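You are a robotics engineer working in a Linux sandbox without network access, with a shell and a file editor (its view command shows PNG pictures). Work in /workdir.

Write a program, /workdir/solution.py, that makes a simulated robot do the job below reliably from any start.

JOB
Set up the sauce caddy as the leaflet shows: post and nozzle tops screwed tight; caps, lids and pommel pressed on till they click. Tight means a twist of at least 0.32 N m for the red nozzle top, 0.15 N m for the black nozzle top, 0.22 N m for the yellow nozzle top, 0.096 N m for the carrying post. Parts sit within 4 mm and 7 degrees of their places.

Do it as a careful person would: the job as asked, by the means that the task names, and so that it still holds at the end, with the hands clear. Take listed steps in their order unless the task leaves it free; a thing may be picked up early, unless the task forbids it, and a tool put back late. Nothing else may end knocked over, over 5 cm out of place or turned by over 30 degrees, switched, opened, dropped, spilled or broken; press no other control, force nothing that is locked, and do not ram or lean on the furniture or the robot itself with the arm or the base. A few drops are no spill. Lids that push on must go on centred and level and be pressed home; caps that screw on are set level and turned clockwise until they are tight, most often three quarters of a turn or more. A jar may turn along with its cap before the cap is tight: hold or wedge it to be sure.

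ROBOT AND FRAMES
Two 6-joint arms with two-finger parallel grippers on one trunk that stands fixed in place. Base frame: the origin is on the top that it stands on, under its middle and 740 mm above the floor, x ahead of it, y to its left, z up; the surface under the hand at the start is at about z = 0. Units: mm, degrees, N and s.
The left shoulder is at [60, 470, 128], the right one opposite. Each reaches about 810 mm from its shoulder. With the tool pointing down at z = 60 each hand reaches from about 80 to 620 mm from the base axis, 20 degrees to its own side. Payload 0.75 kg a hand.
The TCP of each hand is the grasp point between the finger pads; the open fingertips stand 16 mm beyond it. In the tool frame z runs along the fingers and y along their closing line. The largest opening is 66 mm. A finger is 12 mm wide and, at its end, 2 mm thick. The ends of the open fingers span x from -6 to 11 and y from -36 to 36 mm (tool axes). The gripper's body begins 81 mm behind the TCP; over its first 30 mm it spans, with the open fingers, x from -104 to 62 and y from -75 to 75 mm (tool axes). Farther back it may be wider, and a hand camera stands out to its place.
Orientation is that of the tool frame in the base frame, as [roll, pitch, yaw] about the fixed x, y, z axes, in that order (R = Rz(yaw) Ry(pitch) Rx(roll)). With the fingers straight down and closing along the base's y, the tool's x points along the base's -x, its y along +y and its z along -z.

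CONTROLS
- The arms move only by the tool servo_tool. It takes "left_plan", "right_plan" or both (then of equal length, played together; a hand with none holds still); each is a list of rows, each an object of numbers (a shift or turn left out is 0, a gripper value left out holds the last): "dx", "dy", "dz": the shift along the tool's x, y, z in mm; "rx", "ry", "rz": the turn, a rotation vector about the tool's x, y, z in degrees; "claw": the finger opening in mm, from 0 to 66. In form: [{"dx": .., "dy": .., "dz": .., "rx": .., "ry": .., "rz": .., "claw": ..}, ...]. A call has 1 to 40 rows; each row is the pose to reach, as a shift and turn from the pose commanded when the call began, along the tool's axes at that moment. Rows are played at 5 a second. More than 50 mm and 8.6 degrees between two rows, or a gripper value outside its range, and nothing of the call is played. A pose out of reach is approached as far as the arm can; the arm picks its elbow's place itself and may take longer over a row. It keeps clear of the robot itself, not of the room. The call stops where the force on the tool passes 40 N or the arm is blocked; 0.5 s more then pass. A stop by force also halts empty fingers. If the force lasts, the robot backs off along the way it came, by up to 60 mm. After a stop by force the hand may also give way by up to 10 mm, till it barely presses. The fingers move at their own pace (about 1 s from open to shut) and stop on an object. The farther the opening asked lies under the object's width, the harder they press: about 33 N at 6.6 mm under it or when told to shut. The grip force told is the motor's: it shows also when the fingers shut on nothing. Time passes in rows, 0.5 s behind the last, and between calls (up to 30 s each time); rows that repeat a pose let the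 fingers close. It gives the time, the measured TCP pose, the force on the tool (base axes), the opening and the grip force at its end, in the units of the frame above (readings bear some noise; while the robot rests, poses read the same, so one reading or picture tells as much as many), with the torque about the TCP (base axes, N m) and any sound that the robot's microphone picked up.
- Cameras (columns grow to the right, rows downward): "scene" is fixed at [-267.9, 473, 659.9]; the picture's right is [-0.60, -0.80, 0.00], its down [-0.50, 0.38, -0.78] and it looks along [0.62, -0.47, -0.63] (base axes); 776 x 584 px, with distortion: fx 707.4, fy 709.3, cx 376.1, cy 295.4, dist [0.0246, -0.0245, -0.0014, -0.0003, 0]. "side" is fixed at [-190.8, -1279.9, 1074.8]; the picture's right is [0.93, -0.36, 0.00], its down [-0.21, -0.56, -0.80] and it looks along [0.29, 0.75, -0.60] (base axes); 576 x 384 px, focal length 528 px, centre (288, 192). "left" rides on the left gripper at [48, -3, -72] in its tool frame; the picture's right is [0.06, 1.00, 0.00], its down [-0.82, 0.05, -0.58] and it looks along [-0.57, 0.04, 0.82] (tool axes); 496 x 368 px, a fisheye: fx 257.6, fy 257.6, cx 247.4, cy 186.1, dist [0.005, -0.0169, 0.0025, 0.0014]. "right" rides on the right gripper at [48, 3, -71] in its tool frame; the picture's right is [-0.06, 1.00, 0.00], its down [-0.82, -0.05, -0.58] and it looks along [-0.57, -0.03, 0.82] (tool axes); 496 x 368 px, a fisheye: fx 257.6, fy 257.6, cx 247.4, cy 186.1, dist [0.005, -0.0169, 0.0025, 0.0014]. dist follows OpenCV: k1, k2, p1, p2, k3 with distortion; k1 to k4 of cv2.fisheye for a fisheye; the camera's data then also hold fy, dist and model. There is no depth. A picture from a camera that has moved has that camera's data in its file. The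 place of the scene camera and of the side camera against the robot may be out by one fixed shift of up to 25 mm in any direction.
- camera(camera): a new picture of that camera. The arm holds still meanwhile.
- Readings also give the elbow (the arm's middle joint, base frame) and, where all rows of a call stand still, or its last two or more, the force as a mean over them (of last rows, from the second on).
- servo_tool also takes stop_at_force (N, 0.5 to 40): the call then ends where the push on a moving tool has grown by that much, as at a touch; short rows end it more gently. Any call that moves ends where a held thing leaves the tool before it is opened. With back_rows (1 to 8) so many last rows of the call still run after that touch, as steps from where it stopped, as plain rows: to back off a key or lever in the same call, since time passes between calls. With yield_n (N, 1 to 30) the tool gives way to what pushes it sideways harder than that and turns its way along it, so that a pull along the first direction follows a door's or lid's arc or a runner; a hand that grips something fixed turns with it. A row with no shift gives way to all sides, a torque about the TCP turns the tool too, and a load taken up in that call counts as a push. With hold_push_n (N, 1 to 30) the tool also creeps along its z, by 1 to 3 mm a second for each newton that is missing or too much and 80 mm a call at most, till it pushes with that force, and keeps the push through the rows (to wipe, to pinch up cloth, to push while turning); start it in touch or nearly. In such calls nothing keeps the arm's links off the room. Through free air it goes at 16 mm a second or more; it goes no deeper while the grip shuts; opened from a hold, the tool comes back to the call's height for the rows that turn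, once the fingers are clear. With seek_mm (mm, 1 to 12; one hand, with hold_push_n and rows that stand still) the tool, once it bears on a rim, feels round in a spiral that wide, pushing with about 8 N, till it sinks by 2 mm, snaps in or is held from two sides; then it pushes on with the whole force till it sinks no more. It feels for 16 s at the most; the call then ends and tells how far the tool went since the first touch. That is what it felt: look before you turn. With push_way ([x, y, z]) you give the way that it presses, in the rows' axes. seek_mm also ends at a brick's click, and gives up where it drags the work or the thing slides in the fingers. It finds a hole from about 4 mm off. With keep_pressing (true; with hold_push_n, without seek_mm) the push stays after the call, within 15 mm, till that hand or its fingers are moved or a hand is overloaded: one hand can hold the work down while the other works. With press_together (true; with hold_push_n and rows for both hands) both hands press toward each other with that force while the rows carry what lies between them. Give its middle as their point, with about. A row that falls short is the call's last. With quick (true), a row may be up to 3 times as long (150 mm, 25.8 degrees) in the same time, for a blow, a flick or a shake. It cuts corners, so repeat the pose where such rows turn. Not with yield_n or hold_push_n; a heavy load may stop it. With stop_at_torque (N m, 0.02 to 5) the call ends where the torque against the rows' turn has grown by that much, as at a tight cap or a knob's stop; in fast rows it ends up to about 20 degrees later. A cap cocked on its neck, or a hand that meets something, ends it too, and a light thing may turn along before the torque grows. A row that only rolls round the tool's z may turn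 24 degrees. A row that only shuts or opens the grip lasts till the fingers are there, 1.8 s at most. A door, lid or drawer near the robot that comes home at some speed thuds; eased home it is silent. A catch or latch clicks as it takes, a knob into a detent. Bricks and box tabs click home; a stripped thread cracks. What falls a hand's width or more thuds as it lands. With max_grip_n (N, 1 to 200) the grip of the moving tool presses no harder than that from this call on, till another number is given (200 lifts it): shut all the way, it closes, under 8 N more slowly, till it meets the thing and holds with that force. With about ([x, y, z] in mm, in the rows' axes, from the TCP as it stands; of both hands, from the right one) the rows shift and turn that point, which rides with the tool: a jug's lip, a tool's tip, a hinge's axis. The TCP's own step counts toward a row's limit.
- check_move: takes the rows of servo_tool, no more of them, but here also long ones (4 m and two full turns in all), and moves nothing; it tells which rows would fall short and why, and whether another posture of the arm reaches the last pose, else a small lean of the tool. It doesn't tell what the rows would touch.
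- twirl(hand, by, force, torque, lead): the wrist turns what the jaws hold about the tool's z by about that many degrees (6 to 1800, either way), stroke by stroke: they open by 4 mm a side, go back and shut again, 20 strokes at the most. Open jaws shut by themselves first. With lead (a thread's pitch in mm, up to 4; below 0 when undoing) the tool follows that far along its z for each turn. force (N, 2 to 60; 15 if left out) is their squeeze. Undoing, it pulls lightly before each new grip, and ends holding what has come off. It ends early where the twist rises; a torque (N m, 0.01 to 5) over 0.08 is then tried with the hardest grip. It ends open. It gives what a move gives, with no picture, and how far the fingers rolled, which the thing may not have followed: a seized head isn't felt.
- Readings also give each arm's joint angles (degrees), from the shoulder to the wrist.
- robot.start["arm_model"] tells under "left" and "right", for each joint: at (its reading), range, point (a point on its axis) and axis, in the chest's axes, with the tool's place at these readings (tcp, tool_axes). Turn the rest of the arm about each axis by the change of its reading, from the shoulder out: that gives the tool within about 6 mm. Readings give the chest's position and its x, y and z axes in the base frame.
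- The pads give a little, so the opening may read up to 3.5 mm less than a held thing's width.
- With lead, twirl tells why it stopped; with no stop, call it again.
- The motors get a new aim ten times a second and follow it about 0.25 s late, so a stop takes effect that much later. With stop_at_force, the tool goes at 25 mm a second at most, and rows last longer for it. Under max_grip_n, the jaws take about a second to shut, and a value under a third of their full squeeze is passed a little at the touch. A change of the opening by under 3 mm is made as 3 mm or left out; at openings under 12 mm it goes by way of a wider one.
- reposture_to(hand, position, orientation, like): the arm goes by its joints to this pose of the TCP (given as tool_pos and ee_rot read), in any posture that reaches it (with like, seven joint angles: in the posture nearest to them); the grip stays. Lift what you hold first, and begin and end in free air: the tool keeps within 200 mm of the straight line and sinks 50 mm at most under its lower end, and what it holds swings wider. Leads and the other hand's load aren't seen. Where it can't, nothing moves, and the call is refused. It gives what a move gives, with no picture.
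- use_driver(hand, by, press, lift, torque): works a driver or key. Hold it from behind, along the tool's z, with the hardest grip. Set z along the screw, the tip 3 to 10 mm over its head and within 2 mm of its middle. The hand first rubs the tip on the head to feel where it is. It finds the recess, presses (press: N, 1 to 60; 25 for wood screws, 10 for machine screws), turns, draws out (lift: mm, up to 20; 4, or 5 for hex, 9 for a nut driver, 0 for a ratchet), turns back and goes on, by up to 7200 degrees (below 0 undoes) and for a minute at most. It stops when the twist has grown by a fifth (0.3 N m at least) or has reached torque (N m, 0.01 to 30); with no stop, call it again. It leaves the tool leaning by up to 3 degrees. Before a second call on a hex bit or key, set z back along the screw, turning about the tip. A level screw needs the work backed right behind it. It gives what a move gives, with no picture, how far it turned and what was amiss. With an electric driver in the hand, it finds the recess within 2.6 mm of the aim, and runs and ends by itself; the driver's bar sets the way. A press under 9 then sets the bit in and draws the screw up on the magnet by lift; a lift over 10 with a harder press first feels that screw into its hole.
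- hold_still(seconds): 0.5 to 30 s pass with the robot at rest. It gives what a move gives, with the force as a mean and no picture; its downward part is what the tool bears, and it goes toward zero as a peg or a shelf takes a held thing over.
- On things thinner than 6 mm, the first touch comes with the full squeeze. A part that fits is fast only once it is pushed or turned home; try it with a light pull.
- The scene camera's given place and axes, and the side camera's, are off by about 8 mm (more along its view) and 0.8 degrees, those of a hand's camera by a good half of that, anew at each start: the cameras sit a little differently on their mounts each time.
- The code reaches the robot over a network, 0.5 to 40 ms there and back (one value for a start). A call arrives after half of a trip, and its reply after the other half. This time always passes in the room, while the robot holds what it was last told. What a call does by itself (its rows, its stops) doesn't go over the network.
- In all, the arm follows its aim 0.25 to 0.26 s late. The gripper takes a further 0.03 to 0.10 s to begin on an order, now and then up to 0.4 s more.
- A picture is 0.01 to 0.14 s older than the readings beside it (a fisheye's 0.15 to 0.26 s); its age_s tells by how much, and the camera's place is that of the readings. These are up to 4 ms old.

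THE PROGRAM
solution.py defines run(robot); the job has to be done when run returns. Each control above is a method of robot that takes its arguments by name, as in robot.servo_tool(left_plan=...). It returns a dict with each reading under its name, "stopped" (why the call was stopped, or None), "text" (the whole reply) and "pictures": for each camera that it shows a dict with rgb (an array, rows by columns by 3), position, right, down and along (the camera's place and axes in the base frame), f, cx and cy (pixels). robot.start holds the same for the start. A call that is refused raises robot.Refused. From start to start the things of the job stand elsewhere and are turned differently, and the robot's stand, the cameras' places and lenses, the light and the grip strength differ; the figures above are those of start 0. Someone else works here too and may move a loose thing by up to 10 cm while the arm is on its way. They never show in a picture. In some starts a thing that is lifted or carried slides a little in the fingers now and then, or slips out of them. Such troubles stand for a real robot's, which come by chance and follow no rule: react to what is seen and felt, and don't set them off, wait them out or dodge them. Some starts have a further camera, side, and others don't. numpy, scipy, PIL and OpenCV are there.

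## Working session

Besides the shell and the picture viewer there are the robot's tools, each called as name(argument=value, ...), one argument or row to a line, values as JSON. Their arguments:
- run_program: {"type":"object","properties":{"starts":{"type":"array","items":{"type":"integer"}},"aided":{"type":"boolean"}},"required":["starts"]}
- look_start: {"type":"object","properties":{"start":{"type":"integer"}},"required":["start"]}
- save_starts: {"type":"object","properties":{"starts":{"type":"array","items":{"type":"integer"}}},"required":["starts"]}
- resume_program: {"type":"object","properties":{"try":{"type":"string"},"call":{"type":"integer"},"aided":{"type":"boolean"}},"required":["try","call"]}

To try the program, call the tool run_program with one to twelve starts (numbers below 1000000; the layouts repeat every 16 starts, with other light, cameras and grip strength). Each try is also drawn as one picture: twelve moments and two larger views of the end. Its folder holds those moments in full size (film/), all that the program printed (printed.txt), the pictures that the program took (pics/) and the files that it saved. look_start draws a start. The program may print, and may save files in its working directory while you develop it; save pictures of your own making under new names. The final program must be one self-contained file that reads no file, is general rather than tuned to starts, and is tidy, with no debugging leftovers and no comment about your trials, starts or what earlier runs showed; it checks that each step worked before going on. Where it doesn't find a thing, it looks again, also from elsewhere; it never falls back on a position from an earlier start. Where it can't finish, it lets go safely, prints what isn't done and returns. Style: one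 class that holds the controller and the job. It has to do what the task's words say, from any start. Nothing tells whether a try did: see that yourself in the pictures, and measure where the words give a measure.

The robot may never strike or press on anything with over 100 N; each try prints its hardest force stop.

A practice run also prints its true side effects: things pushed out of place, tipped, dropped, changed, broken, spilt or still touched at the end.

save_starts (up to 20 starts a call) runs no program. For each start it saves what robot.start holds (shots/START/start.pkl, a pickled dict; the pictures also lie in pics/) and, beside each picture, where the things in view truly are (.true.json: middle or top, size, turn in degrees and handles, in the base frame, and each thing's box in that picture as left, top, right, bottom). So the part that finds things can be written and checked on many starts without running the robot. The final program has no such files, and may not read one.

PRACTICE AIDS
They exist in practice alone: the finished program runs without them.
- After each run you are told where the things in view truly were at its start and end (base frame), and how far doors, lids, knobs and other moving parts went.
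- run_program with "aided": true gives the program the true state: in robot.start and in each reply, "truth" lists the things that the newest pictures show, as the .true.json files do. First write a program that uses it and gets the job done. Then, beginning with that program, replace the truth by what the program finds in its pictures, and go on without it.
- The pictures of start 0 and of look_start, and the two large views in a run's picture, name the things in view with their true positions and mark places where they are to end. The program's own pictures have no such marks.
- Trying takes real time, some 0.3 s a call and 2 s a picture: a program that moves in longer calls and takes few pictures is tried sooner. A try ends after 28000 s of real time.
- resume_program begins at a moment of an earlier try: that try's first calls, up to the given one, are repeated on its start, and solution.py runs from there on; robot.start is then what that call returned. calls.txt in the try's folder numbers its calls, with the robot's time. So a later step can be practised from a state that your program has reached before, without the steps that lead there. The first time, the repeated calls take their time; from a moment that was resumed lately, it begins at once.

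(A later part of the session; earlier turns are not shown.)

run_program(
  starts=[1,3,4,6,8,9,13,15],
  aided=true,
)

```text
start 1: the program ran to its end; ended at 725 s after 547 calls; force stops 0; side effects: none; picture: runs/033_start1/film.png
truly, at the start (base frame, mm): red squeeze bottle middle [482.0, 394.0, 57.0], turned -78.0 degrees; black squeeze bottle middle [397.0, 240.0, 66.0], turned 70.0 degrees; yellow squeeze bottle middle [227.0, 295.0, 66.0], turned -90.0 degrees; green relish pot middle [407.0, -275.0, 31.0], turned -90.0 degrees; relish spoon middle [427.0, 60.0, 60.0], turned -90.0 degrees; orange relish pot middle [219.0, -283.0, 31.0], turned -68.0 degrees; relish spoon middle [427.0, 10.0, 60.0], turned -90.0 degrees; blue relish pot middle [317.0, -275.0, 31.0], turned -90.0 degrees; relish spoon middle [427.0, -40.0, 60.0], turned -90.0 degrees; red nozzle top middle [319.0, 408.0, 22.0], turned -179.0 degrees; red tip cap middle [296.0, 174.0, 16.0], turned -54.0 degrees; black nozzle top middle [109.0, 347.0, 22.0], turned -60.0 degrees; black tip cap middle [423.0, 114.0, 16.0], turned 13.0 degrees; yellow nozzle top middle [317.0, 218.0, 31.0], turned -90.0 degrees; yellow tip cap middle [353.0, 126.0, 16.0], turned 113.0 degrees; green pot lid middle [227.0, -375.0, 15.0], turned -90.0 degrees
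truly, at the end (base frame, mm): red squeeze bottle middle [327.0, 64.0, 72.0], turned 58.0 degrees; black squeeze bottle middle [326.0, -15.0, 72.0], turned 179.0 degrees; yellow squeeze bottle middle [327.0, -97.0, 72.0], turned 118.0 degrees; green relish pot middle [407.0, -275.0, 31.0], turned -90.0 degrees; relish spoon middle [427.0, 60.0, 60.0], turned -90.0 degrees; orange relish pot middle [219.0, -283.0, 31.0], turned -68.0 degrees; relish spoon middle [427.0, 10.0, 60.0], turned -90.0 degrees; blue relish pot middle [317.0, -275.0, 31.0], turned -90.0 degrees; relish spoon middle [427.0, -40.0, 60.0], turned -90.0 degrees; red nozzle top middle [327.0, 64.0, 138.0], turned -40.0 degrees; red tip cap middle [295.0, 173.0, 16.0], turned -142.0 degrees; black nozzle top middle [326.0, -15.0, 138.0], turned -106.0 degrees; black tip cap middle [422.0, 116.0, 16.0], turned 102.0 degrees; yellow nozzle top middle [327.0, -97.0, 138.0], turned 99.0 degrees; yellow tip cap middle [351.0, 125.0, 16.0], turned -159.0 degrees; green pot lid middle [227.0, -375.0, 15.0], turned -90.0 degrees

start 3: the program ran to its end; ended at 860 s after 577 calls; force stops 5, the hardest at 40 N; side effects: none; picture: runs/033_start3/film.png
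truly, at the start (base frame, mm): red squeeze bottle middle [338.0, 280.0, 66.0], turned -161.0 degrees; black squeeze bottle middle [411.0, 390.0, 57.0], turned 178.0 degrees; yellow squeeze bottle middle [171.0, 373.0, 57.0], turned 17.0 degrees; green relish pot middle [438.0, -296.0, 31.0], turned -137.0 degrees; relish spoon middle [427.0, 60.0, 60.0], turned -90.0 degrees; orange relish pot middle [230.0, -250.0, 31.0], turned -111.0 degrees; relish spoon middle [427.0, 10.0, 60.0], turned -90.0 degrees; blue relish pot middle [304.0, -305.0, 31.0], turned 79.0 degrees; relish spoon middle [427.0, -40.0, 60.0], turned -90.0 degrees; red nozzle top middle [407.0, 218.0, 31.0], turned -90.0 degrees; red tip cap middle [199.0, 141.0, 16.0], turned -91.0 degrees; black nozzle top middle [132.0, 224.0, 22.0], turned 100.0 degrees; black tip cap middle [419.0, 109.0, 16.0], turned -55.0 degrees; yellow nozzle top middle [349.0, 384.0, 22.0], turned -96.0 degrees; yellow tip cap middle [400.0, -21.0, 16.0], turned 20.0 degrees; green pot lid middle [212.0, -388.0, 15.0], turned -62.0 degrees
truly, at the end (base frame, mm): red squeeze bottle middle [326.0, 27.0, 66.0], turned 10.0 degrees; black squeeze bottle middle [275.0, 15.0, 41.0], turned 171.0 degrees; yellow squeeze bottle middle [328.0, -94.0, 72.0], turned 150.0 degrees; green relish pot middle [438.0, -296.0, 31.0], turned -137.0 degrees; relish spoon middle [333.0, -173.0, 66.0], turned -89.0 degrees; orange relish pot middle [225.0, -18.0, 37.0], turned -99.0 degrees; relish spoon middle [279.0, -173.0, 66.0], turned -91.0 degrees; blue relish pot middle [227.0, -98.0, 37.0], turned 139.0 degrees; relish spoon middle [224.0, -174.0, 66.0], turned -87.0 degrees; red nozzle top middle [337.0, -38.0, 66.0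], turned 10.0 degrees; red tip cap middle [197.0, 141.0, 16.0], turned -179.0 degrees; black nozzle top middle [278.0, 81.0, 37.0], turned 177.0 degrees; black tip cap middle [417.0, 108.0, 16.0], turned -142.0 degrees; yellow nozzle top middle [328.0, -94.0, 138.0], turned 28.0 degrees; yellow tip cap middle [399.0, -19.0, 16.0], turned 110.0 degrees; green pot lid middle [212.0, -388.0, 15.0], turned -62.0 degrees

start 4: the program ran to its end; ended at 576 s after 363 calls; force stops 0; side effects: none; picture: runs/033_start4/film.png
truly, at the start (base frame, mm): red squeeze bottle middle [456.0, 384.0, 57.0], turned 64.0 degrees; black squeeze bottle middle [407.0, 295.0, 66.0], turned -90.0 degrees; yellow squeeze bottle middle [223.0, 368.0, 57.0], turned 129.0 degrees; green relish pot middle [385.0, -294.0, 31.0], turned 19.0 degrees; relish spoon middle [427.0, 60.0, 60.0], turned -90.0 degrees; orange relish pot middle [209.0, -277.0, 31.0], turned 119.0 degrees; relish spoon middle [427.0, 10.0, 60.0], turned -90.0 degrees; blue relish pot middle [298.0, -287.0, 31.0], turned 21.0 degrees; relish spoon middle [427.0, -40.0, 60.0], turned -90.0 degrees; red nozzle top middle [381.0, 209.0, 31.0], turned 64.0 degrees; red tip cap middle [193.0, 155.0, 16.0], turned 167.0 degrees; black nozzle top middle [207.0, 239.0, 31.0], turned -56.0 degrees; black tip cap middle [419.0, 130.0, 16.0], turned 92.0 degrees; yellow nozzle top middle [317.0, 218.0, 31.0], turned -90.0 degrees; yellow tip cap middle [438.0, 176.0, 16.0], turned 1.0 degrees; green pot lid middle [227.0, -375.0, 15.0], turned -90.0 degrees
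truly, at the end (base frame, mm): red squeeze bottle middle [327.0, 60.0, 72.0], turned -122.0 degrees; black squeeze bottle middle [325.0, -18.0, 72.0], turned 175.0 degrees; yellow squeeze bottle middle [325.0, -98.0, 72.0], turned -92.0 degrees; green relish pot middle [385.0, -294.0, 31.0], turned 19.0 degrees; relish spoon middle [427.0, 60.0, 60.0], turned -90.0 degrees; orange relish pot middle [209.0, -277.0, 31.0], turned 119.0 degrees; relish spoon middle [427.0, 10.0, 60.0], turned -90.0 degrees; blue relish pot middle [298.0, -287.0, 31.0], turned 21.0 degrees; relish spoon middle [427.0, -40.0, 60.0], turned -90.0 degrees; red nozzle top middle [327.0, 60.0, 138.0], turned -86.0 degrees; red tip cap middle [191.0, 156.0, 16.0], turned 150.0 degrees; black nozzle top middle [325.0, -18.0, 138.0], turned 179.0 degrees; black tip cap middle [418.0, 132.0, 16.0], turned 114.0 degrees; yellow nozzle top middle [325.0, -98.0, 138.0], turned 34.0 degrees; yellow tip cap middle [439.0, 177.0, 16.0], turned 67.0 degrees; green pot lid middle [227.0, -375.0, 15.0], turned -90.0 degrees

start 6: the program ran to its end; ended at 750 s after 539 calls; force stops 0; side effects: none; picture: runs/033_start6/film.png
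truly, at the start (base frame, mm): red squeeze bottle middle [464.0, 210.0, 66.0], turned -161.0 degrees; black squeeze bottle middle [443.0, 389.0, 57.0], turned 23.0 degrees; yellow squeeze bottle middle [168.0, 360.0, 57.0], turned -119.0 degrees; green relish pot middle [449.0, -280.0, 31.0], turned 158.0 degrees; relish spoon middle [477.0, 60.0, 60.0], turned -90.0 degrees; orange relish pot middle [277.0, -275.0, 31.0], turned -90.0 degrees; relish spoon middle [477.0, 10.0, 60.0], turned -90.0 degrees; blue relish pot middle [367.0, -275.0, 31.0], turned -90.0 degrees; relish spoon middle [477.0, -40.0, 60.0], turned -90.0 degrees; red nozzle top middle [455.0, 285.0, 31.0], turned -124.0 degrees; red tip cap middle [247.0, 138.0, 16.0], turned 36.0 degrees; black nozzle top middle [265.0, 373.0, 22.0], turned 116.0 degrees; black tip cap middle [436.0, 18.0, 16.0], turned -103.0 degrees; yellow nozzle top middle [390.0, 235.0, 31.0], turned -96.0 degrees; yellow tip cap middle [482.0, 113.0, 16.0], turned 134.0 degrees; green pot lid middle [198.0, -424.0, 6.0], turned -3.0 degrees
truly, at the end (base frame, mm): red squeeze bottle middle [378.0, 65.0, 72.0], turned 0.0 degrees; black squeeze bottle middle [376.0, -13.0, 72.0], turned -51.0 degrees; yellow squeeze bottle middle [377.0, -94.0, 72.0], turned 61.0 degrees; green relish pot middle [449.0, -280.0, 31.0], turned 158.0 degrees; relish spoon middle [477.0, 60.0, 60.0], turned -90.0 degrees; orange relish pot middle [277.0, -275.0, 31.0], turned -90.0 degrees; relish spoon middle [477.0, 10.0, 60.0], turned -90.0 degrees; blue relish pot middle [367.0, -275.0, 31.0], turned -90.0 degrees; relish spoon middle [477.0, -40.0, 60.0], turned -90.0 degrees; red nozzle top middle [378.0, 65.0, 138.0], turned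 60.0 degrees; red tip cap middle [247.0, 138.0, 16.0], turned 36.0 degrees; black nozzle top middle [376.0, -13.0, 144.0], turned 115.0 degrees; black tip cap middle [436.0, 18.0, 16.0], turned -103.0 degrees; yellow nozzle top middle [377.0, -94.0, 138.0], turned 27.0 degrees; yellow tip cap middle [482.0, 113.0, 16.0], turned 133.0 degrees; green pot lid middle [198.0, -424.0, 6.0], turned -3.0 degrees

start 8: the program ran to its end; ended at 512 s after 324 calls; force stops 0; side effects: none; picture: runs/033_start8/film.png
truly, at the start (base frame, mm): red squeeze bottle middle [510.0, 346.0, 57.0], turned -141.0 degrees; black squeeze bottle middle [458.0, 261.0, 66.0], turned 0.0 degrees; yellow squeeze bottle middle [285.0, 197.0, 66.0], turned -32.0 degrees; green relish pot middle [457.0, -325.0, 31.0], turned -90.0 degrees; relish spoon middle [477.0, 10.0, 60.0], turned -90.0 degrees; orange relish pot middle [268.0, -349.0, 31.0], turned 170.0 degrees; relish spoon middle [477.0, -40.0, 60.0], turned -90.0 degrees; blue relish pot middle [367.0, -325.0, 31.0], turned -90.0 degrees; relish spoon middle [477.0, -90.0, 60.0], turned -90.0 degrees; red nozzle top middle [418.0, 341.0, 22.0], turned -172.0 degrees; red tip cap middle [182.0, 30.0, 7.0], turned -143.0 degrees; black nozzle top middle [112.0, 280.0, 22.0], turned -168.0 degrees; black tip cap middle [482.0, 65.0, 16.0], turned -45.0 degrees; yellow nozzle top middle [383.0, 137.0, 31.0], turned 104.0 degrees; yellow tip cap middle [370.0, 259.0, 16.0], turned 113.0 degrees; green pot lid middle [277.0, -425.0, 15.0], turned -90.0 degrees
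truly, at the end (base frame, mm): red squeeze bottle middle [377.0, 12.0, 72.0], turned -4.0 degrees; black squeeze bottle middle [376.0, -65.0, 72.0], turned 148.0 degrees; yellow squeeze bottle middle [443.0, -126.0, 33.0], turned -7.0 degrees; green relish pot middle [457.0, -325.0, 31.0], turned -90.0 degrees; relish spoon middle [477.0, 10.0, 60.0], turned -90.0 degrees; orange relish pot middle [268.0, -349.0, 31.0], turned 170.0 degrees; relish spoon middle [477.0, -40.0, 60.0], turned -90.0 degrees; blue relish pot middle [367.0, -325.0, 31.0], turned -90.0 degrees; relish spoon middle [477.0, -90.0, 60.0], turned -90.0 degrees; red nozzle top middle [377.0, 12.0, 138.0], turned -13.0 degrees; red tip cap middle [182.0, 30.0, 7.0], turned -143.0 degrees; black nozzle top middle [376.0, -65.0, 138.0], turned 126.0 degrees; black tip cap middle [482.0, 65.0, 16.0], turned -44.0 degrees; yellow nozzle top middle [451.0, -60.0, 33.0], turned 173.0 degrees; yellow tip cap middle [370.0, 258.0, 16.0], turned 113.0 degrees; green pot lid middle [277.0, -425.0, 15.0], turned -90.0 degrees

start 9: the program ran to its end; ended at 599 s after 420 calls; force stops 0; side effects: none; picture: runs/033_start9/film.png
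truly, at the start (base frame, mm): red squeeze bottle middle [408.0, 342.0, 66.0], turned 178.0 degrees; black squeeze bottle middle [434.0, 445.0, 57.0], turned -15.0 degrees; yellow squeeze bottle middle [89.0, 269.0, 57.0], turned 154.0 degrees; green relish pot middle [407.0, -225.0, 31.0], turned -90.0 degrees; relish spoon middle [427.0, 110.0, 60.0], turned -90.0 degrees; orange relish pot middle [227.0, -225.0, 31.0], turned -90.0 degrees; relish spoon middle [427.0, 60.0, 60.0], turned -90.0 degrees; blue relish pot middle [323.0, -244.0, 31.0], turned 83.0 degrees; relish spoon middle [427.0, 10.0, 60.0], turned -90.0 degrees; red nozzle top middle [401.0, 205.0, 31.0], turned -17.0 degrees; red tip cap middle [146.0, 223.0, 7.0], turned -85.0 degrees; black nozzle top middle [224.0, 286.0, 31.0], turned -91.0 degrees; black tip cap middle [323.0, 411.0, 7.0], turned -5.0 degrees; yellow nozzle top middle [329.0, 221.0, 31.0], turned -97.0 degrees; yellow tip cap middle [453.0, 178.0, 16.0], turned 174.0 degrees; green pot lid middle [225.0, -313.0, 15.0], turned 52.0 degrees
truly, at the end (base frame, mm): red squeeze bottle middle [328.0, 115.0, 72.0], turned -31.0 degrees; black squeeze bottle middle [326.0, 37.0, 72.0], turned 166.0 degrees; yellow squeeze bottle middle [327.0, -44.0, 72.0], turned -31.0 degrees; green relish pot middle [407.0, -225.0, 31.0], turned -90.0 degrees; relish spoon middle [427.0, 110.0, 60.0], turned -90.0 degrees; orange relish pot middle [227.0, -225.0, 31.0], turned -90.0 degrees; relish spoon middle [427.0, 60.0, 60.0], turned -90.0 degrees; blue relish pot middle [323.0, -244.0, 31.0], turned 83.0 degrees; relish spoon middle [427.0, 10.0, 60.0], turned -90.0 degrees; red nozzle top middle [328.0, 115.0, 138.0], turned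 137.0 degrees; red tip cap middle [146.0, 223.0, 7.0], turned -85.0 degrees; black nozzle top middle [326.0, 37.0, 138.0], turned 89.0 degrees; black tip cap middle [323.0, 411.0, 7.0], turned -5.0 degrees; yellow nozzle top middle [327.0, -44.0, 138.0], turned 36.0 degrees; yellow tip cap middle [453.0, 176.0, 16.0], turned -96.0 degrees; green pot lid middle [225.0, -313.0, 15.0], turned 52.0 degrees

start 13: the program ran to its end; ended at 555 s after 360 calls; force stops 0; side effects: none; picture: runs/033_start13/film.png
truly, at the start (base frame, mm): red squeeze bottle middle [422.0, 294.0, 66.0], turned -103.0 degrees; black squeeze bottle middle [375.0, 409.0, 57.0], turned 0.0 degrees; yellow squeeze bottle middle [100.0, 335.0, 57.0], turned 103.0 degrees; green relish pot middle [451.0, -307.0, 31.0], turned 15.0 degrees; relish spoon middle [441.0, 46.0, 60.0], turned -90.0 degrees; orange relish pot middle [241.0, -289.0, 31.0], turned -90.0 degrees; relish spoon middle [441.0, -4.0, 60.0], turned -90.0 degrees; blue relish pot middle [363.0, -283.0, 31.0], turned -58.0 degrees; relish spoon middle [441.0, -54.0, 60.0], turned -90.0 degrees; red nozzle top middle [393.0, 223.0, 31.0], turned 71.0 degrees; red tip cap middle [273.0, 124.0, 16.0], turned -71.0 degrees; black nozzle top middle [256.0, 231.0, 31.0], turned 156.0 degrees; black tip cap middle [479.0, 363.0, 7.0], turned -78.0 degrees; yellow nozzle top middle [331.0, 204.0, 31.0], turned -90.0 degrees; yellow tip cap middle [415.0, 81.0, 16.0], turned 93.0 degrees; green pot lid middle [241.0, -389.0, 15.0], turned -90.0 degrees
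truly, at the end (base frame, mm): red squeeze bottle middle [342.0, 48.0, 72.0], turned 58.0 degrees; black squeeze bottle middle [341.0, -29.0, 72.0], turned -151.0 degrees; yellow squeeze bottle middle [341.0, -110.0, 72.0], turned -32.0 degrees; green relish pot middle [451.0, -307.0, 31.0], turned 15.0 degrees; relish spoon middle [441.0, 46.0, 60.0], turned -90.0 degrees; orange relish pot middle [241.0, -289.0, 31.0], turned -90.0 degrees; relish spoon middle [441.0, -4.0, 60.0], turned -90.0 degrees; blue relish pot middle [363.0, -283.0, 31.0], turned -58.0 degrees; relish spoon middle [441.0, -54.0, 60.0], turned -90.0 degrees; red nozzle top middle [342.0, 48.0, 138.0], turned -108.0 degrees; red tip cap middle [271.0, 123.0, 16.0], turned -159.0 degrees; black nozzle top middle [341.0, -29.0, 138.0], turned 51.0 degrees; black tip cap middle [479.0, 363.0, 7.0], turned -78.0 degrees; yellow nozzle top middle [341.0, -110.0, 138.0], turned 51.0 degrees; yellow tip cap middle [413.0, 81.0, 16.0], turned -179.0 degrees; green pot lid middle [241.0, -389.0, 15.0], turned -90.0 degrees

start 15: the program ran to its end; ended at 782 s after 534 calls; force stops 0; side effects: none; picture: runs/033_start15/film.png
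truly, at the start (base frame, mm): red squeeze bottle middle [388.0, 270.0, 66.0], turned 125.0 degrees; black squeeze bottle middle [264.0, 439.0, 57.0], turned 99.0 degrees; yellow squeeze bottle middle [182.0, 295.0, 66.0], turned 161.0 degrees; green relish pot middle [357.0, -225.0, 31.0], turned -90.0 degrees; relish spoon middle [377.0, 110.0, 60.0], turned -90.0 degrees; orange relish pot middle [162.0, -226.0, 31.0], turned -109.0 degrees; relish spoon middle [377.0, 60.0, 60.0], turned -90.0 degrees; blue relish pot middle [285.0, -203.0, 31.0], turned -36.0 degrees; relish spoon middle [377.0, 10.0, 60.0], turned -90.0 degrees; red nozzle top middle [364.0, 358.0, 31.0], turned -95.0 degrees; red tip cap middle [172.0, 220.0, 16.0], turned 126.0 degrees; black nozzle top middle [93.0, 335.0, 22.0], turned -147.0 degrees; black tip cap middle [335.0, 143.0, 16.0], turned 40.0 degrees; yellow nozzle top middle [272.0, 242.0, 31.0], turned -33.0 degrees; yellow tip cap middle [369.0, 156.0, 16.0], turned 171.0 degrees; green pot lid middle [177.0, -325.0, 15.0], turned -90.0 degrees
truly, at the end (base frame, mm): red squeeze bottle middle [278.0, 114.0, 72.0], turned -2.0 degrees; black squeeze bottle middle [278.0, 34.0, 72.0], turned 40.0 degrees; yellow squeeze bottle middle [317.0, -2.0, 53.0], turned 166.0 degrees; green relish pot middle [357.0, -225.0, 31.0], turned -90.0 degrees; relish spoon middle [377.0, 110.0, 60.0], turned -90.0 degrees; orange relish pot middle [162.0, -226.0, 31.0], turned -109.0 degrees; relish spoon middle [377.0, 60.0, 60.0], turned -90.0 degrees; blue relish pot middle [285.0, -203.0, 31.0], turned -36.0 degrees; relish spoon middle [377.0, 10.0, 60.0], turned -90.0 degrees; red nozzle top middle [278.0, 114.0, 138.0],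 turned 133.0 degrees; red tip cap middle [171.0, 218.0, 16.0], turned -146.0 degrees; black nozzle top middle [93.0, 335.0, 22.0], turned -147.0 degrees; black tip cap middle [333.0, 144.0, 16.0], turned 128.0 degrees; yellow nozzle top middle [354.0, 44.0, 24.0], turned 156.0 degrees; yellow tip cap middle [369.0, 154.0, 16.0], turned -99.0 degrees; green pot lid middle [177.0, -325.0, 15.0], turned -90.0 degrees
```

```bash
cd /workdir; for s in 1 3 4 6 8 9 13 15; do echo "=== $s"; grep -E "^MARK|Trouble|^ *!|LEFT OVER|Error|^[a-z ]+: " runs/033_start$s/out.txt | cut -c1-150 | head -40; done
```

```text
=== 1
MARK survey call 29 t=48.3
MARK post call 90 t=158.6
MARK yellow_bottle call 121 t=208.5
!mount black bottle Trouble('the black bottle does not go in') [223]
black bottle: the black bottle does not go in
MARK trouble223 call 223 t=297.8
MARK black_bottle call 277 t=350.3
MARK red_bottle call 294 t=371.2
MARK yellow_nozzle call 359 t=477.6
MARK black_nozzle call 471 t=621.5
MARK red_nozzle call 545 t=720.6
    !refit yellow cap NameError("name 'level_grid' is not defined") [547]
  !inspect yellow cap NameError("name 'level_grid' is not defined") [547]
!mount yellow cap NameError("name 'level_grid' is not defined") [547]
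    try: f()
    guard(c,lambda:print('LEFT OVER',c.work(),'plate',short(c.plate),heading_(c.plate)))
    try: r=f(s,*a,**k)
    try: r=f(s,*a,**k)
    try: r=f(s,*a,**k)
NameError: name 'level_grid' is not defined
MARK end call 547 t=725.2
=== 3
MARK survey call 28 t=47.7
MARK post call 94 t=158.8
MARK yellow_bottle call 129 t=222.7
MARK black_bottle call 146 t=246.1
MARK red_bottle call 162 t=263.6
MARK yellow_nozzle call 230 t=373.8
MARK black_nozzle call 302 t=481.4
MARK red_nozzle call 367 t=576.1
  !inspect yellow cap Trouble('there is no place to look from') [367]
!mount yellow cap Trouble('there is no place to look from') [367]
yellow cap: there is no place to look from
MARK trouble367 call 367 t=576.1
  !inspect yellow cap Trouble('there is no place to look from') [372]
!mount yellow cap Trouble('there is no place to look from') [372]
yellow cap: there is no place to look from
MARK trouble372 call 372 t=584.6
  !find yellow cap Trouble('no clear way for the arm') [374]
!recover yellow cap Trouble('no clear way for the arm') [374]
yellow cap: no clear way for the arm
MARK trouble374 call 374 t=587.3
  !find yellow cap Trouble('no clear way for the arm') [376]
!recover yellow cap Trouble('no clear way for the arm') [376]
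yellow cap: no clear way for the arm
MARK trouble376 call 376 t=590.4
  !find yellow cap Trouble('no clear way for the arm') [379]
!recover yellow cap Trouble('no clear way for the arm') [379]
yellow cap: no clear way for the arm
MARK trouble379 call 379 t=594.1
  !find yellow cap Trouble('no clear way for the arm') [382]
!recover yellow cap Trouble('no clear way for the arm') [382]
yellow cap: no clear way for the arm
  !inspect black cap Trouble('no clear way for the arm') [385]
!mount black cap Trouble('no clear way for the arm') [385]
black cap: no clear way for the arm
MARK trouble385 call 385 t=601.9
  !find black cap Trouble('no clear way for the arm') [388]
!recover black cap Trouble('no clear way for the arm') [388]
black cap: no clear way for the arm
MARK trouble388 call 388 t=606.0
  !find black cap Trouble('no clear way for the arm') [391]
=== 4
MARK survey call 28 t=47.6
MARK post call 90 t=159.2
MARK yellow_bottle call 120 t=216.1
MARK black_bottle call 137 t=238.9
MARK red_bottle call 153 t=259.1
MARK yellow_nozzle call 233 t=376.3
MARK black_nozzle call 297 t=481.0
MARK red_nozzle call 361 t=572.5
    !refit yellow cap NameError("name 'level_grid' is not defined") [363]
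  !inspect yellow cap NameError("name 'level_grid' is not defined") [363]
!mount yellow cap NameError("name 'level_grid' is not defined") [363]
    try: f()
    guard(c,lambda:print('LEFT OVER',c.work(),'plate',short(c.plate),heading_(c.plate)))
    try: r=f(s,*a,**k)
    try: r=f(s,*a,**k)
    try: r=f(s,*a,**k)
NameError: name 'level_grid' is not defined
MARK end call 363 t=575.5
=== 6
MARK survey call 28 t=47.3
MARK post call 93 t=159.4
MARK yellow_bottle call 124 t=209.8
MARK black_bottle call 145 t=238.9
MARK red_bottle call 175 t=267.4
MARK yellow_nozzle call 251 t=384.6
  !reach_round black nozzle Trouble('no clear way for the arm') [309]
!mount black nozzle Trouble('no clear way for the arm') [309]
black nozzle: no clear way for the arm
MARK trouble309 call 309 t=448.2
  !reach_round black nozzle Trouble('no clear way for the arm') [313]
!mount black nozzle Trouble('no clear way for the arm') [313]
black nozzle: no clear way for the arm
MARK trouble313 call 313 t=453.7
  !reach_round black nozzle Trouble('no clear way for the arm') [319]
!mount black nozzle Trouble('no clear way for the arm') [319]
black nozzle: no clear way for the arm
MARK trouble319 call 319 t=465.1
  !reach_round black nozzle Trouble('no clear way for the arm') [323]
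!mount black nozzle Trouble('no clear way for the arm') [323]
black nozzle: no clear way for the arm
MARK trouble323 call 323 t=470.3
  !reach_round black nozzle Trouble('no clear way for the arm') [327]
!mount black nozzle Trouble('no clear way for the arm') [327]
black nozzle: no clear way for the arm
MARK trouble327 call 327 t=474.1
  !find black nozzle Trouble('the black nozzle is nowhere to be seen') [356]
!recover black nozzle Trouble('the black nozzle is nowhere to be seen') [356]
black nozzle: the black nozzle is nowhere to be seen
    !refit red nozzle Trouble('the red nozzle is not where it was') [361]
  !take red nozzle Trouble('the red nozzle is not where it was') [361]
!mount red nozzle Trouble('the red nozzle is not where it was') [361]
red nozzle: the red nozzle is not where it was
MARK trouble361 call 361 t=537.9
    !refit red nozzle Trouble('the red nozzle is not where it was') [369]
  !take red nozzle Trouble('the red nozzle is not where it was') [369]
!mount red nozzle Trouble('the red nozzle is not where it was') [369]
red nozzle: the red nozzle is not where it was
MARK trouble369 call 369 t=553.0
!mount red nozzle Trouble('the red nozzle does not go in') [466]
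=== 8
MARK survey call 28 t=46.7
MARK post call 92 t=158.1
MARK yellow_bottle call 108 t=180.8
MARK black_bottle call 127 t=206.8
MARK red_bottle call 143 t=227.5
MARK yellow_nozzle call 201 t=321.0
MARK black_nozzle call 262 t=421.1
MARK red_nozzle call 322 t=508.2
    !refit yellow cap NameError("name 'level_grid' is not defined") [324]
  !inspect yellow cap NameError("name 'level_grid' is not defined") [324]
!mount yellow cap NameError("name 'level_grid' is not defined") [324]
    try: f()
    guard(c,lambda:print('LEFT OVER',c.work(),'plate',short(c.plate),heading_(c.plate)))
    try: r=f(s,*a,**k)
    try: r=f(s,*a,**k)
    try: r=f(s,*a,**k)
NameError: name 'level_grid' is not defined
MARK end call 324 t=511.9
=== 9
MARK survey call 28 t=46.7
MARK post call 94 t=157.8
MARK yellow_bottle call 126 t=203.5
MARK black_bottle call 151 t=235.8
MARK red_bottle call 171 t=257.7
MARK yellow_nozzle call 244 t=373.6
MARK black_nozzle call 312 t=468.7
    !refit red nozzle Trouble('the red nozzle is not where it was') [314]
  !take red nozzle Trouble('the red nozzle is not where it was') [314]
!mount red nozzle Trouble('the red nozzle is not where it was') [314]
red nozzle: the red nozzle is not where it was
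MARK trouble314 call 314 t=472.0
MARK red_nozzle call 418 t=595.5
    !refit yellow cap NameError("name 'level_grid' is not defined") [420]
  !inspect yellow cap NameError("name 'level_grid' is not defined") [420]
!mount yellow cap NameError("name 'level_grid' is not defined") [420]
    try: f()
    guard(c,lambda:print('LEFT OVER',c.work(),'plate',short(c.plate),heading_(c.plate)))
    try: r=f(s,*a,**k)
    try: r=f(s,*a,**k)
    try: r=f(s,*a,**k)
NameError: name 'level_grid' is not defined
MARK end call 420 t=599.1
=== 13
MARK survey call 28 t=47.2
MARK post call 92 t=151.7
MARK yellow_bottle call 127 t=203.0
MARK black_bottle call 150 t=232.2
MARK red_bottle call 170 t=254.0
MARK yellow_nozzle call 238 t=362.1
MARK black_nozzle call 294 t=458.2
MARK red_nozzle call 358 t=549.0
    !refit yellow cap NameError("name 'level_grid' is not defined") [360]
  !inspect yellow cap NameError("name 'level_grid' is not defined") [360]
!mount yellow cap NameError("name 'level_grid' is not defined") [360]
    try: f()
    guard(c,lambda:print('LEFT OVER',c.work(),'plate',short(c.plate),heading_(c.plate)))
    try: r=f(s,*a,**k)
    try: r=f(s,*a,**k)
    try: r=f(s,*a,**k)
NameError: name 'level_grid' is not defined
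MARK end call 360 t=554.6
=== 15
MARK survey call 28 t=47.8
MARK post call 96 t=165.8
MARK yellow_bottle call 115 t=195.0
MARK black_bottle call 133 t=218.7
MARK red_bottle call 148 t=235.9
!mount yellow nozzle Trouble('the yellow nozzle does not go in') [241]
yellow nozzle: the yellow nozzle does not go in
MARK trouble241 call 241 t=322.9
MARK yellow_nozzle call 369 t=475.4
!mount black nozzle Trouble('there is no way to take the black nozzle') [369]
black nozzle: there is no way to take the black nozzle
MARK trouble369 call 369 t=475.4
!mount black nozzle Trouble('there is no way to take the black nozzle') [387]
black nozzle: there is no way to take the black nozzle
MARK trouble387 call 387 t=517.0
!mount black nozzle Trouble('there is no way to take the black nozzle') [403]
black nozzle: there is no way to take the black nozzle
MARK trouble403 call 403 t=549.4
  !find black nozzle Trouble('the black nozzle is nowhere to be seen') [428]
!recover black nozzle Trouble('the black nozzle is nowhere to be seen') [428]
black nozzle: the black nozzle is nowhere to be seen
MARK trouble428 call 428 t=600.6
  !find black nozzle Trouble('the black nozzle is nowhere to be seen') [451]
!recover black nozzle Trouble('the black nozzle is nowhere to be seen') [451]
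black nozzle: the black nozzle is nowhere to be seen
MARK trouble451 call 451 t=643.4
  !find black nozzle Trouble('the black nozzle is nowhere to be seen') [474]
!recover black nozzle Trouble('the black nozzle is nowhere to be seen') [474]
black nozzle: the black nozzle is nowhere to be seen
MARK red_nozzle call 532 t=777.4
    !refit yellow cap NameError("name 'level_grid' is not defined") [534]
  !inspect yellow cap NameError("name 'level_grid' is not defined") [534]
!mount yellow cap NameError("name 'level_grid' is not defined") [534]
    try: f()
    guard(c,lambda:print('LEFT OVER',c.work(),'plate',short(c.plate),heading_(c.plate)))
    try: r=f(s,*a,**k)
    try: r=f(s,*a,**k)
    try: r=f(s,*a,**k)
NameError: name 'level_grid' is not defined
MARK end call 534 t=781.5
```

```bash
cd /workdir
python -c "import pyflakes" ; sed -n '/MARK red_bottle/,/MARK black_nozzle/p' runs/033_start8/out.txt | cut -c1-220
```

```text
MARK red_bottle call 143 t=227.5
mount red bottle -> None  [143]
>mount yellow nozzle [143] t=227.5
  hand_over yellow nozzle -> {cost=4.09 hand=left grip=<[ 0.4 -0.4 18.5] z[ -0.    0.  -57.3]> lean=0 goal=<[-160.8   65.3    0. ] z[-0.   0.  57.3]>}  [143]
  >take yellow nozzle left <[ 0.4 -0.4 18.5] z[ -0.    0.  -57.3]> [143] t=227.5
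    refit yellow nozzle -> True 0.93 <[ 55.2 242.4   8.8] z[-0.   0.  57.3]> [145]
    refit yellow nozzle -> True 0.77 <[ 55.3 242.3   8.7] z[-0.   0.  57.3]> [147]
  take yellow nozzle -> True  [149]
    check_hold left -> 0.98 <[ 0.   0.1 17.9] z[  0.1  -0.1 -57.3]> [151]
    refit yellow nozzle -> True 0.91 <[-159.3   65.6   -0.1] z[-0.   0.  57.3]> [155]
  set_down left -> None  [155]
  >take yellow nozzle right <[ 0.4  0.2 18.5] z[ -0.    0.  -57.3]> [155] t=244.4
    refit yellow nozzle -> True 0.94 <[-159.1   66.2   -0.1] z[-0.   0.  57.3]> [158]
    refit yellow nozzle -> True 0.75 <[-160.    65.    -0.4] z[-0.  -0.  57.3]> [160]
  take yellow nozzle -> True  [163]
  check_hold right -> 0.96 <[ 0.4  0.5 16. ] z[  0.2   0.1 -57.3]> [165]
  sight yellow bottle -> 0.69 <[ 49.6 -41.   15.1] z[ 0.  -0.  57.3]> [165]
   entered [0.  1.  5.6]
   down [-0.3  0.5  5.6]
  reach_round yellow nozzle -> right  [169]
   [187 servo_tool] stopped in row 13 (right hand): the torque grew by the amount asked; the commanded pose is now the measured one
   cant 12.5 [-1.8  0.7 -0.4] [-0.7 -0.7  0. ]
   twists [ 0. 33. 46. 58.]
  sight yellow nozzle -> 0.24 <[ 48.7 -41.5 117. ] z[ 0.   0.  57.3]> [201]
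MARK yellow_nozzle call 201 t=321.0
mount yellow nozzle -> None  [201]
>mount black nozzle [201] t=321.0
  >take black nozzle left <[ 6.4 -1.7 16.2] z[-32.5   8.7 -46.4]> [201] t=321.0
    refit black nozzle -> True 0.77 <[-215.8  385.1   -0. ] z[ 0.  -0.  57.3]> [204]
    refit black nozzle -> True 0.48 <[-216.3  385.4   -0.1] z[ 0.  -0.  57.3]> [206]
  take black nozzle -> True  [208]
  check_hold left -> 0.89 <[-6.1  0.2 13.7] z[ 33.8   0.  -46.3]> [210]
  sight black bottle -> 0.00 <[47.9 37.5 14.9] z[-0.   0.  57.3]> [210]
   entered [ 0.9 -1.  11.7]
  check_hold left -> 0.83 <[-6.1  0.3 13.7] z[ 33.8  -0.  -46.3]> [217]
  sight black bottle -> 0.00 <[47.7 37.8 14.9] z[-0.   0.  57.3]> [217]
   entered [0.7 0.6 6.4]
   down [ 0.5 -0.8  5.2]
  reach_round black nozzle -> right  [225]
   cant 12.5 [-1.8  0.1 -0. ] [ 0.7 -0.7  0. ]
   twists [ 0.  7. 18. 23. 30. 33.]
  sight black nozzle -> 0.61 <[ 48.5  39.8 117. ] z[ 0.   0.  57.3]> [262]
MARK black_nozzle call 262 t=421.1Traceback (most recent call last):
  File "<string>", line 1, in <module>
    import pyflakes
ModuleNotFoundError: No module named 'pyflakes'
```

View /workdir/runs/033_start8/film.png

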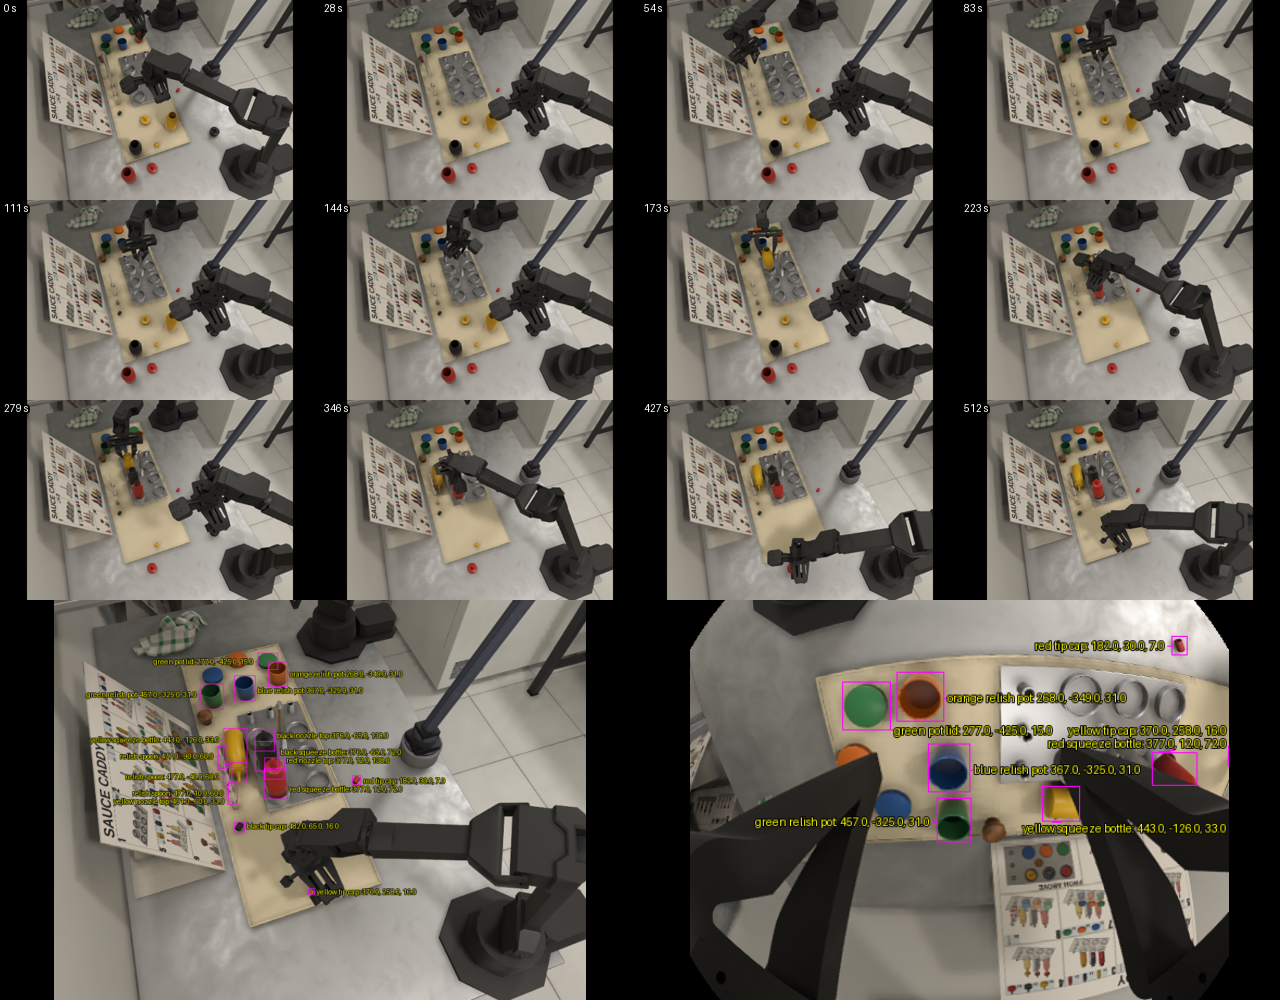

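```bash
cd /workdir && cat dev/y1.py; python dev/y1.py 033_start8 186 202; cat dev/v1.py; cat dev/w2.py
```

```text
from ck import *
D=pickle.load(open(f'/workdir/runs/{sys.argv[1]}/log.pkl','rb'))
a,b=int(sys.argv[2]),int(sys.argv[3])
for e in D['log']:
    if a<=e['n']<=b and e['name']!='camera':
        r=e['r'];k=e['k']
        h='left' if 'left_plan' in k or k.get('hand')=='left' else 'right'
        p=k.get(h+'_plan',[{}])
        print(e['n'],e['name'],h[0],len(p),{x:round(y,1) for x,y in p[-1].items()},{x:y for x,y in k.items() if 'plan' not in x},'q',r[h+'_joint angles'],'gap',r[h+'_finger_gap'],'F',r[h+'_force'],'M',r[h+'_moment'],r['clock'])
186 servo_tool r 1 {'dx': -3.7, 'dy': 2.6, 'dz': 23.4, 'rx': -1.6, 'ry': -2.6, 'rz': 0.3} {} q [45.8, 18.7, 0.0, 82.2, 0.4, 78.2, -144.7] gap 38.9 F [6.1, 4.4, 18.8] M [-0.37, 0.31, 0.03] 298.6
187 servo_tool r 25 {'rz': 289.6} {'stop_at_torque': 0.15} q [45.9, 18.8, 0.0, 82.1, 0.5, 78.3, -3.2] gap 38.9 F [-0.1, -0.6, 0.7] M [0.02, 0.0, -0.01] 303.2
188 servo_tool r 3 {'dx': -2.8, 'dy': -2.5, 'dz': 1.8, 'rx': 0.1, 'ry': 0.1, 'rz': 0.3} {} q [45.8, 18.9, 0.0, 82.0, 0.5, 78.3, -3.6] gap 51.8 F [-7.5, -7.5, -1.9] M [-0.03, 0.09, -0.03] 305.4
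189 servo_tool r 5 {'rz': -114.8} {} q [45.7, 19.2, 0.0, 81.7, 0.4, 78.4, -117.7] gap 51.8 F [-4.9, -4.4, -1.7] M [-0.04, 0.06, -0.02] 306.9
190 servo_tool r 1 {'dx': -2.5, 'dy': -0.3, 'dz': -10.8, 'rx': 1.2, 'ry': 0.6, 'rz': 0.4} {} q [45.8, 19.2, 0.0, 81.7, 0.4, 78.4, -117.9] gap 51.8 F [5.0, 4.4, -4.5] M [0.15, -0.05, 0.02] 307.6
191 servo_tool r 2 {'dx': 0.0, 'dy': 0.0, 'dz': 0.0, 'rx': 0.0, 'ry': 0.0, 'rz': 0.0} {'max_grip_n': 200} q [45.8, 19.0, 0.0, 81.7, 0.4, 78.4, -117.9] gap 38.9 F [6.3, 6.1, 0.1] M [0.11, 0.03, 0.0] 309.2
192 servo_tool r 5 {'dx': -10.3, 'dy': 20.3, 'dz': 1.5, 'rx': 9.2, 'ry': 5.1, 'rz': -0.7} {} q [46.0, 8.0, 0.0, 97.9, 0.1, 61.8, -118.2] gap 38.9 F [10.8, 10.5, 0.3] M [-0.09, 0.19, 0.01] 310.7
193 servo_tool r 2 {'dx': -8.6, 'dy': 13.0, 'dz': 13.2, 'rx': -2.1, 'ry': -1.5, 'rz': 0.4} {} q [46.1, 7.0, 0.0, 99.4, 0.5, 60.7, -119.1] gap 38.9 F [13.5, 13.2, 9.0] M [0.3, -0.11, 0.23] 311.7
194 servo_tool r 4 {'rz': 4.0} {} q [46.2, 6.9, 0.0, 99.7, 0.4, 60.4, -116.0] gap 38.9 F [12.1, 11.5, 10.5] M [0.16, -0.04, 0.36] 313.0
195 servo_tool r 4 {'rz': 4.0} {} q [46.3, 6.8, 0.0, 99.8, 0.5, 60.3, -112.5] gap 38.9 F [10.8, 11.2, 7.5] M [0.47, -0.48, 0.46] 314.3
196 servo_tool r 4 {'rz': 4.0} {} q [46.3, 6.8, 0.0, 99.8, 0.4, 60.3, -108.9] gap 38.9 F [8.6, 8.5, 5.3] M [0.65, -0.65, 0.58] 315.6
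197 servo_tool r 6 {'dx': 12.3, 'dy': -34.6, 'dz': -4.5, 'rx': -8.8, 'ry': -2.9, 'rz': -3.3} {} q [46.1, 18.6, 0.0, 82.1, 0.7, 78.3, -109.7] gap 38.9 F [-8.4, -7.8, -3.2] M [0.13, -0.17, 0.02] 317.3
198 servo_tool r 2 {'dx': 0.5, 'dy': 0.2, 'dz': 3.0, 'rx': -0.0, 'ry': 0.1, 'rz': 0.2} {} q [46.0, 18.8, 0.0, 82.0, 0.7, 78.3, -109.6] gap 38.9 F [-5.7, -4.7, 0.3] M [-0.25, 0.23, 0.0] 318.2
199 servo_tool r 4 {'dx': -3.3, 'dy': 0.2, 'dz': -1.9, 'rx': 0.2, 'ry': 0.0, 'rz': -0.6} {} q [45.8, 18.8, 0.0, 82.0, 0.7, 78.3, -109.6] gap 61.8 F [-1.8, -1.7, -0.6] M [0.15, -0.01, -0.03] 319.5
200 servo_tool r 5 {'dx': 0.7, 'dy': 0.9, 'dz': -49.9, 'rx': 1.2, 'ry': 0.4, 'rz': 0.1} {} q [45.8, 17.5, 0.0, 76.3, 0.7, 85.3, -109.6] gap 61.8 F [1.9, 0.5, -5.5] M [0.31, -0.17, 0.03] 321.0
202 servo_tool r 26 {'dx': -58.2, 'dy': 194.1, 'dz': -113.8, 'rx': -0.6, 'ry': 1.4, 'rz': 156.3} {} q [43.1, -21.4, 0.0, 99.4, 0.6, 100.5, 43.8] gap 61.8 F [4.3, 3.2, 2.6] M [0.25, -0.16, 0.06] 327.9
from u1 import *
from PIL import Image
import sys
def pics(run,names,k=1.3,cols=3):
    ims=[cv2.resize(np.array(Image.open(f).convert('RGB')),None,fx=k,fy=k,interpolation=cv2.INTER_CUBIC) for f in names]
    save('../tmp/a.png',sheet(ims,cols))
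if __name__=='__main__':
    run=sys.argv[1];fs=sorted(glob.glob(f'../runs/{run}/pics/*.png'));fs=[f for f in fs if '/000_' not in f]
    a,b=int(sys.argv[2]),int(sys.argv[3]) if len(sys.argv)>3 else None
    fs=fs[a:b];print([f.split('/')[-1] for f in fs]);pics(run,fs,1.3 if len(fs)>4 else 1.6,3 if len(fs)>4 else 2)
from ck import *
# python w2.py RUN part n...  overlay state AFTER the look (next snapshot)
run=sys.argv[1];ns=[int(a) for a in sys.argv[2:]];c=load(run,'end');ims=[]
V=views(run,c)
for v,w in zip(V,V[1:]+V[-1:]):
    if v.n in ns:
        restore(c,v)
        B=[TRAY,PLATE]+fixt()+[b for p in c.standing_about() for b in bodies(p)]+c.held_bodies(v)
        k=1.3 if len(ns)>4 else 1.9
        im=draw(v,B,k,7);cv2.putText(im,str(v.n),(5,20),0,.7,(255,255,255),2);ims.append(im)
show(ims,3 if len(ns)>4 else 2)
```

```bash
cd /workdir/dev && cat ck.py && python w2.py 033_start8 165 201 210 262; ls ../runs/033_start8/ ../runs/033_start8/film
```

```text
import sys,pickle,glob,time;sys.path[:0]=['/workdir/src']
from f_steps import *
from u1 import dots,save,sheet,STUD
np.set_printoptions(suppress=True,linewidth=170,precision=1)
def load(run,name,cls=Job):
    c=cls.__new__(cls);n,d=pickle.load(open(glob.glob(f'/workdir/runs/{run}')[0]+f'/ck_{name}.pkl','rb'));vars(c).update(d)
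    for a,v in dict(plate=np.eye(4),whim=0.,dice=np.random.default_rng(0)).items(): vars(c).setdefault(a,v)
    for p in c.parts.values():
        if p.colour in('steel','pale'): p.colour='grey'
    return c
class Cam:
    def camera(s,camera): return s.r
def views(run,c,which=None):
    "views of a run's log, placed with c's calibration"
    D=pickle.load(open(f'/workdir/runs/{run}/log.pkl','rb'));c.robot=Cam();V=[];now=c.now
    for e in D['log']:
        if e['name']=='camera' and e['k']['camera'] in SIDE:
            c.robot.r=e['r'];c.now=e['last'];v=c.snap(e['k']['camera']);c.place_view(v);v.n=e['n'];v.state=e.get('state');v.now=e['last'];v.truth=e['r'].get('truth');v.gain=c.gains[v.hand];V.append(v)
    c.now=now;return V
def fixt():
    return [lathe((r,top-.01),(r,top))+[x,y,0] for x,y,r,top in FIXTURES]
def draw(v,B,k=1.6,step=5,im=None,col=(255,0,255)):
    return dots(v,np.vstack([outline(v,b,step)[0] for b in B]),k,im,col)
def show(ims,cols=2): save('/workdir/tmp/a.png',sheet(ims,cols))
def zoom(v,X,half=30,k=8,B=(),step=3):
    u=project(v,np.array(X,float)[None])[0];A=np.array([[k,0,-(u[0]-half)*k],[0,k,-(u[1]-half)*k]])
    im=cv2.warpAffine(v.rgb,A,(int(2*half*k),)*2,flags=cv2.INTER_CUBIC)
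    for b in B:
        for p in (project(v,outline(v,b,step)[0])-u+half)*k:
            if abs(p).max()<5000: cv2.circle(im,(int(p[0]*16),int(p[1]*16)),16,(255,0,255),-1,cv2.LINE_AA,4)
    return im

def restore(c,v):
    "puts c into the state at view v"
    for k,(f,i,d) in v.state['parts'].items(): p=c.parts[k];p.frame,p.in_hand,p.done=f,i,d
    for h,(m,n) in v.state['arms'].items(): c.arms[h].held=n and c.parts[n];c.arms[h].model=m.copy()
    c.plate=v.state.get('plate',np.eye(4));c.now=v.now;c.place_view(v);v.gain=v.state['gains'][v.hand]
import e_job; e_job.Job=Job
../runs/033_start8/:
calls.txt
ck_black_bottle.pkl
ck_black_nozzle.pkl
ck_end.pkl
ck_post.pkl
ck_red_bottle.pkl
ck_red_nozzle.pkl
ck_survey.pkl
ck_yellow_bottle.pkl
ck_yellow_nozzle.pkl
film
film.png
log.pkl
out.txt
pics
printed.txt
solution.py

../runs/033_start8/film:
00_0s.png
01_28s.png
02_54s.png
03_83s.png
04_111s.png
05_144s.png
06_173s.png
07_223s.png
08_279s.png
09_346s.png
10_427s.png
11_512s.png
```

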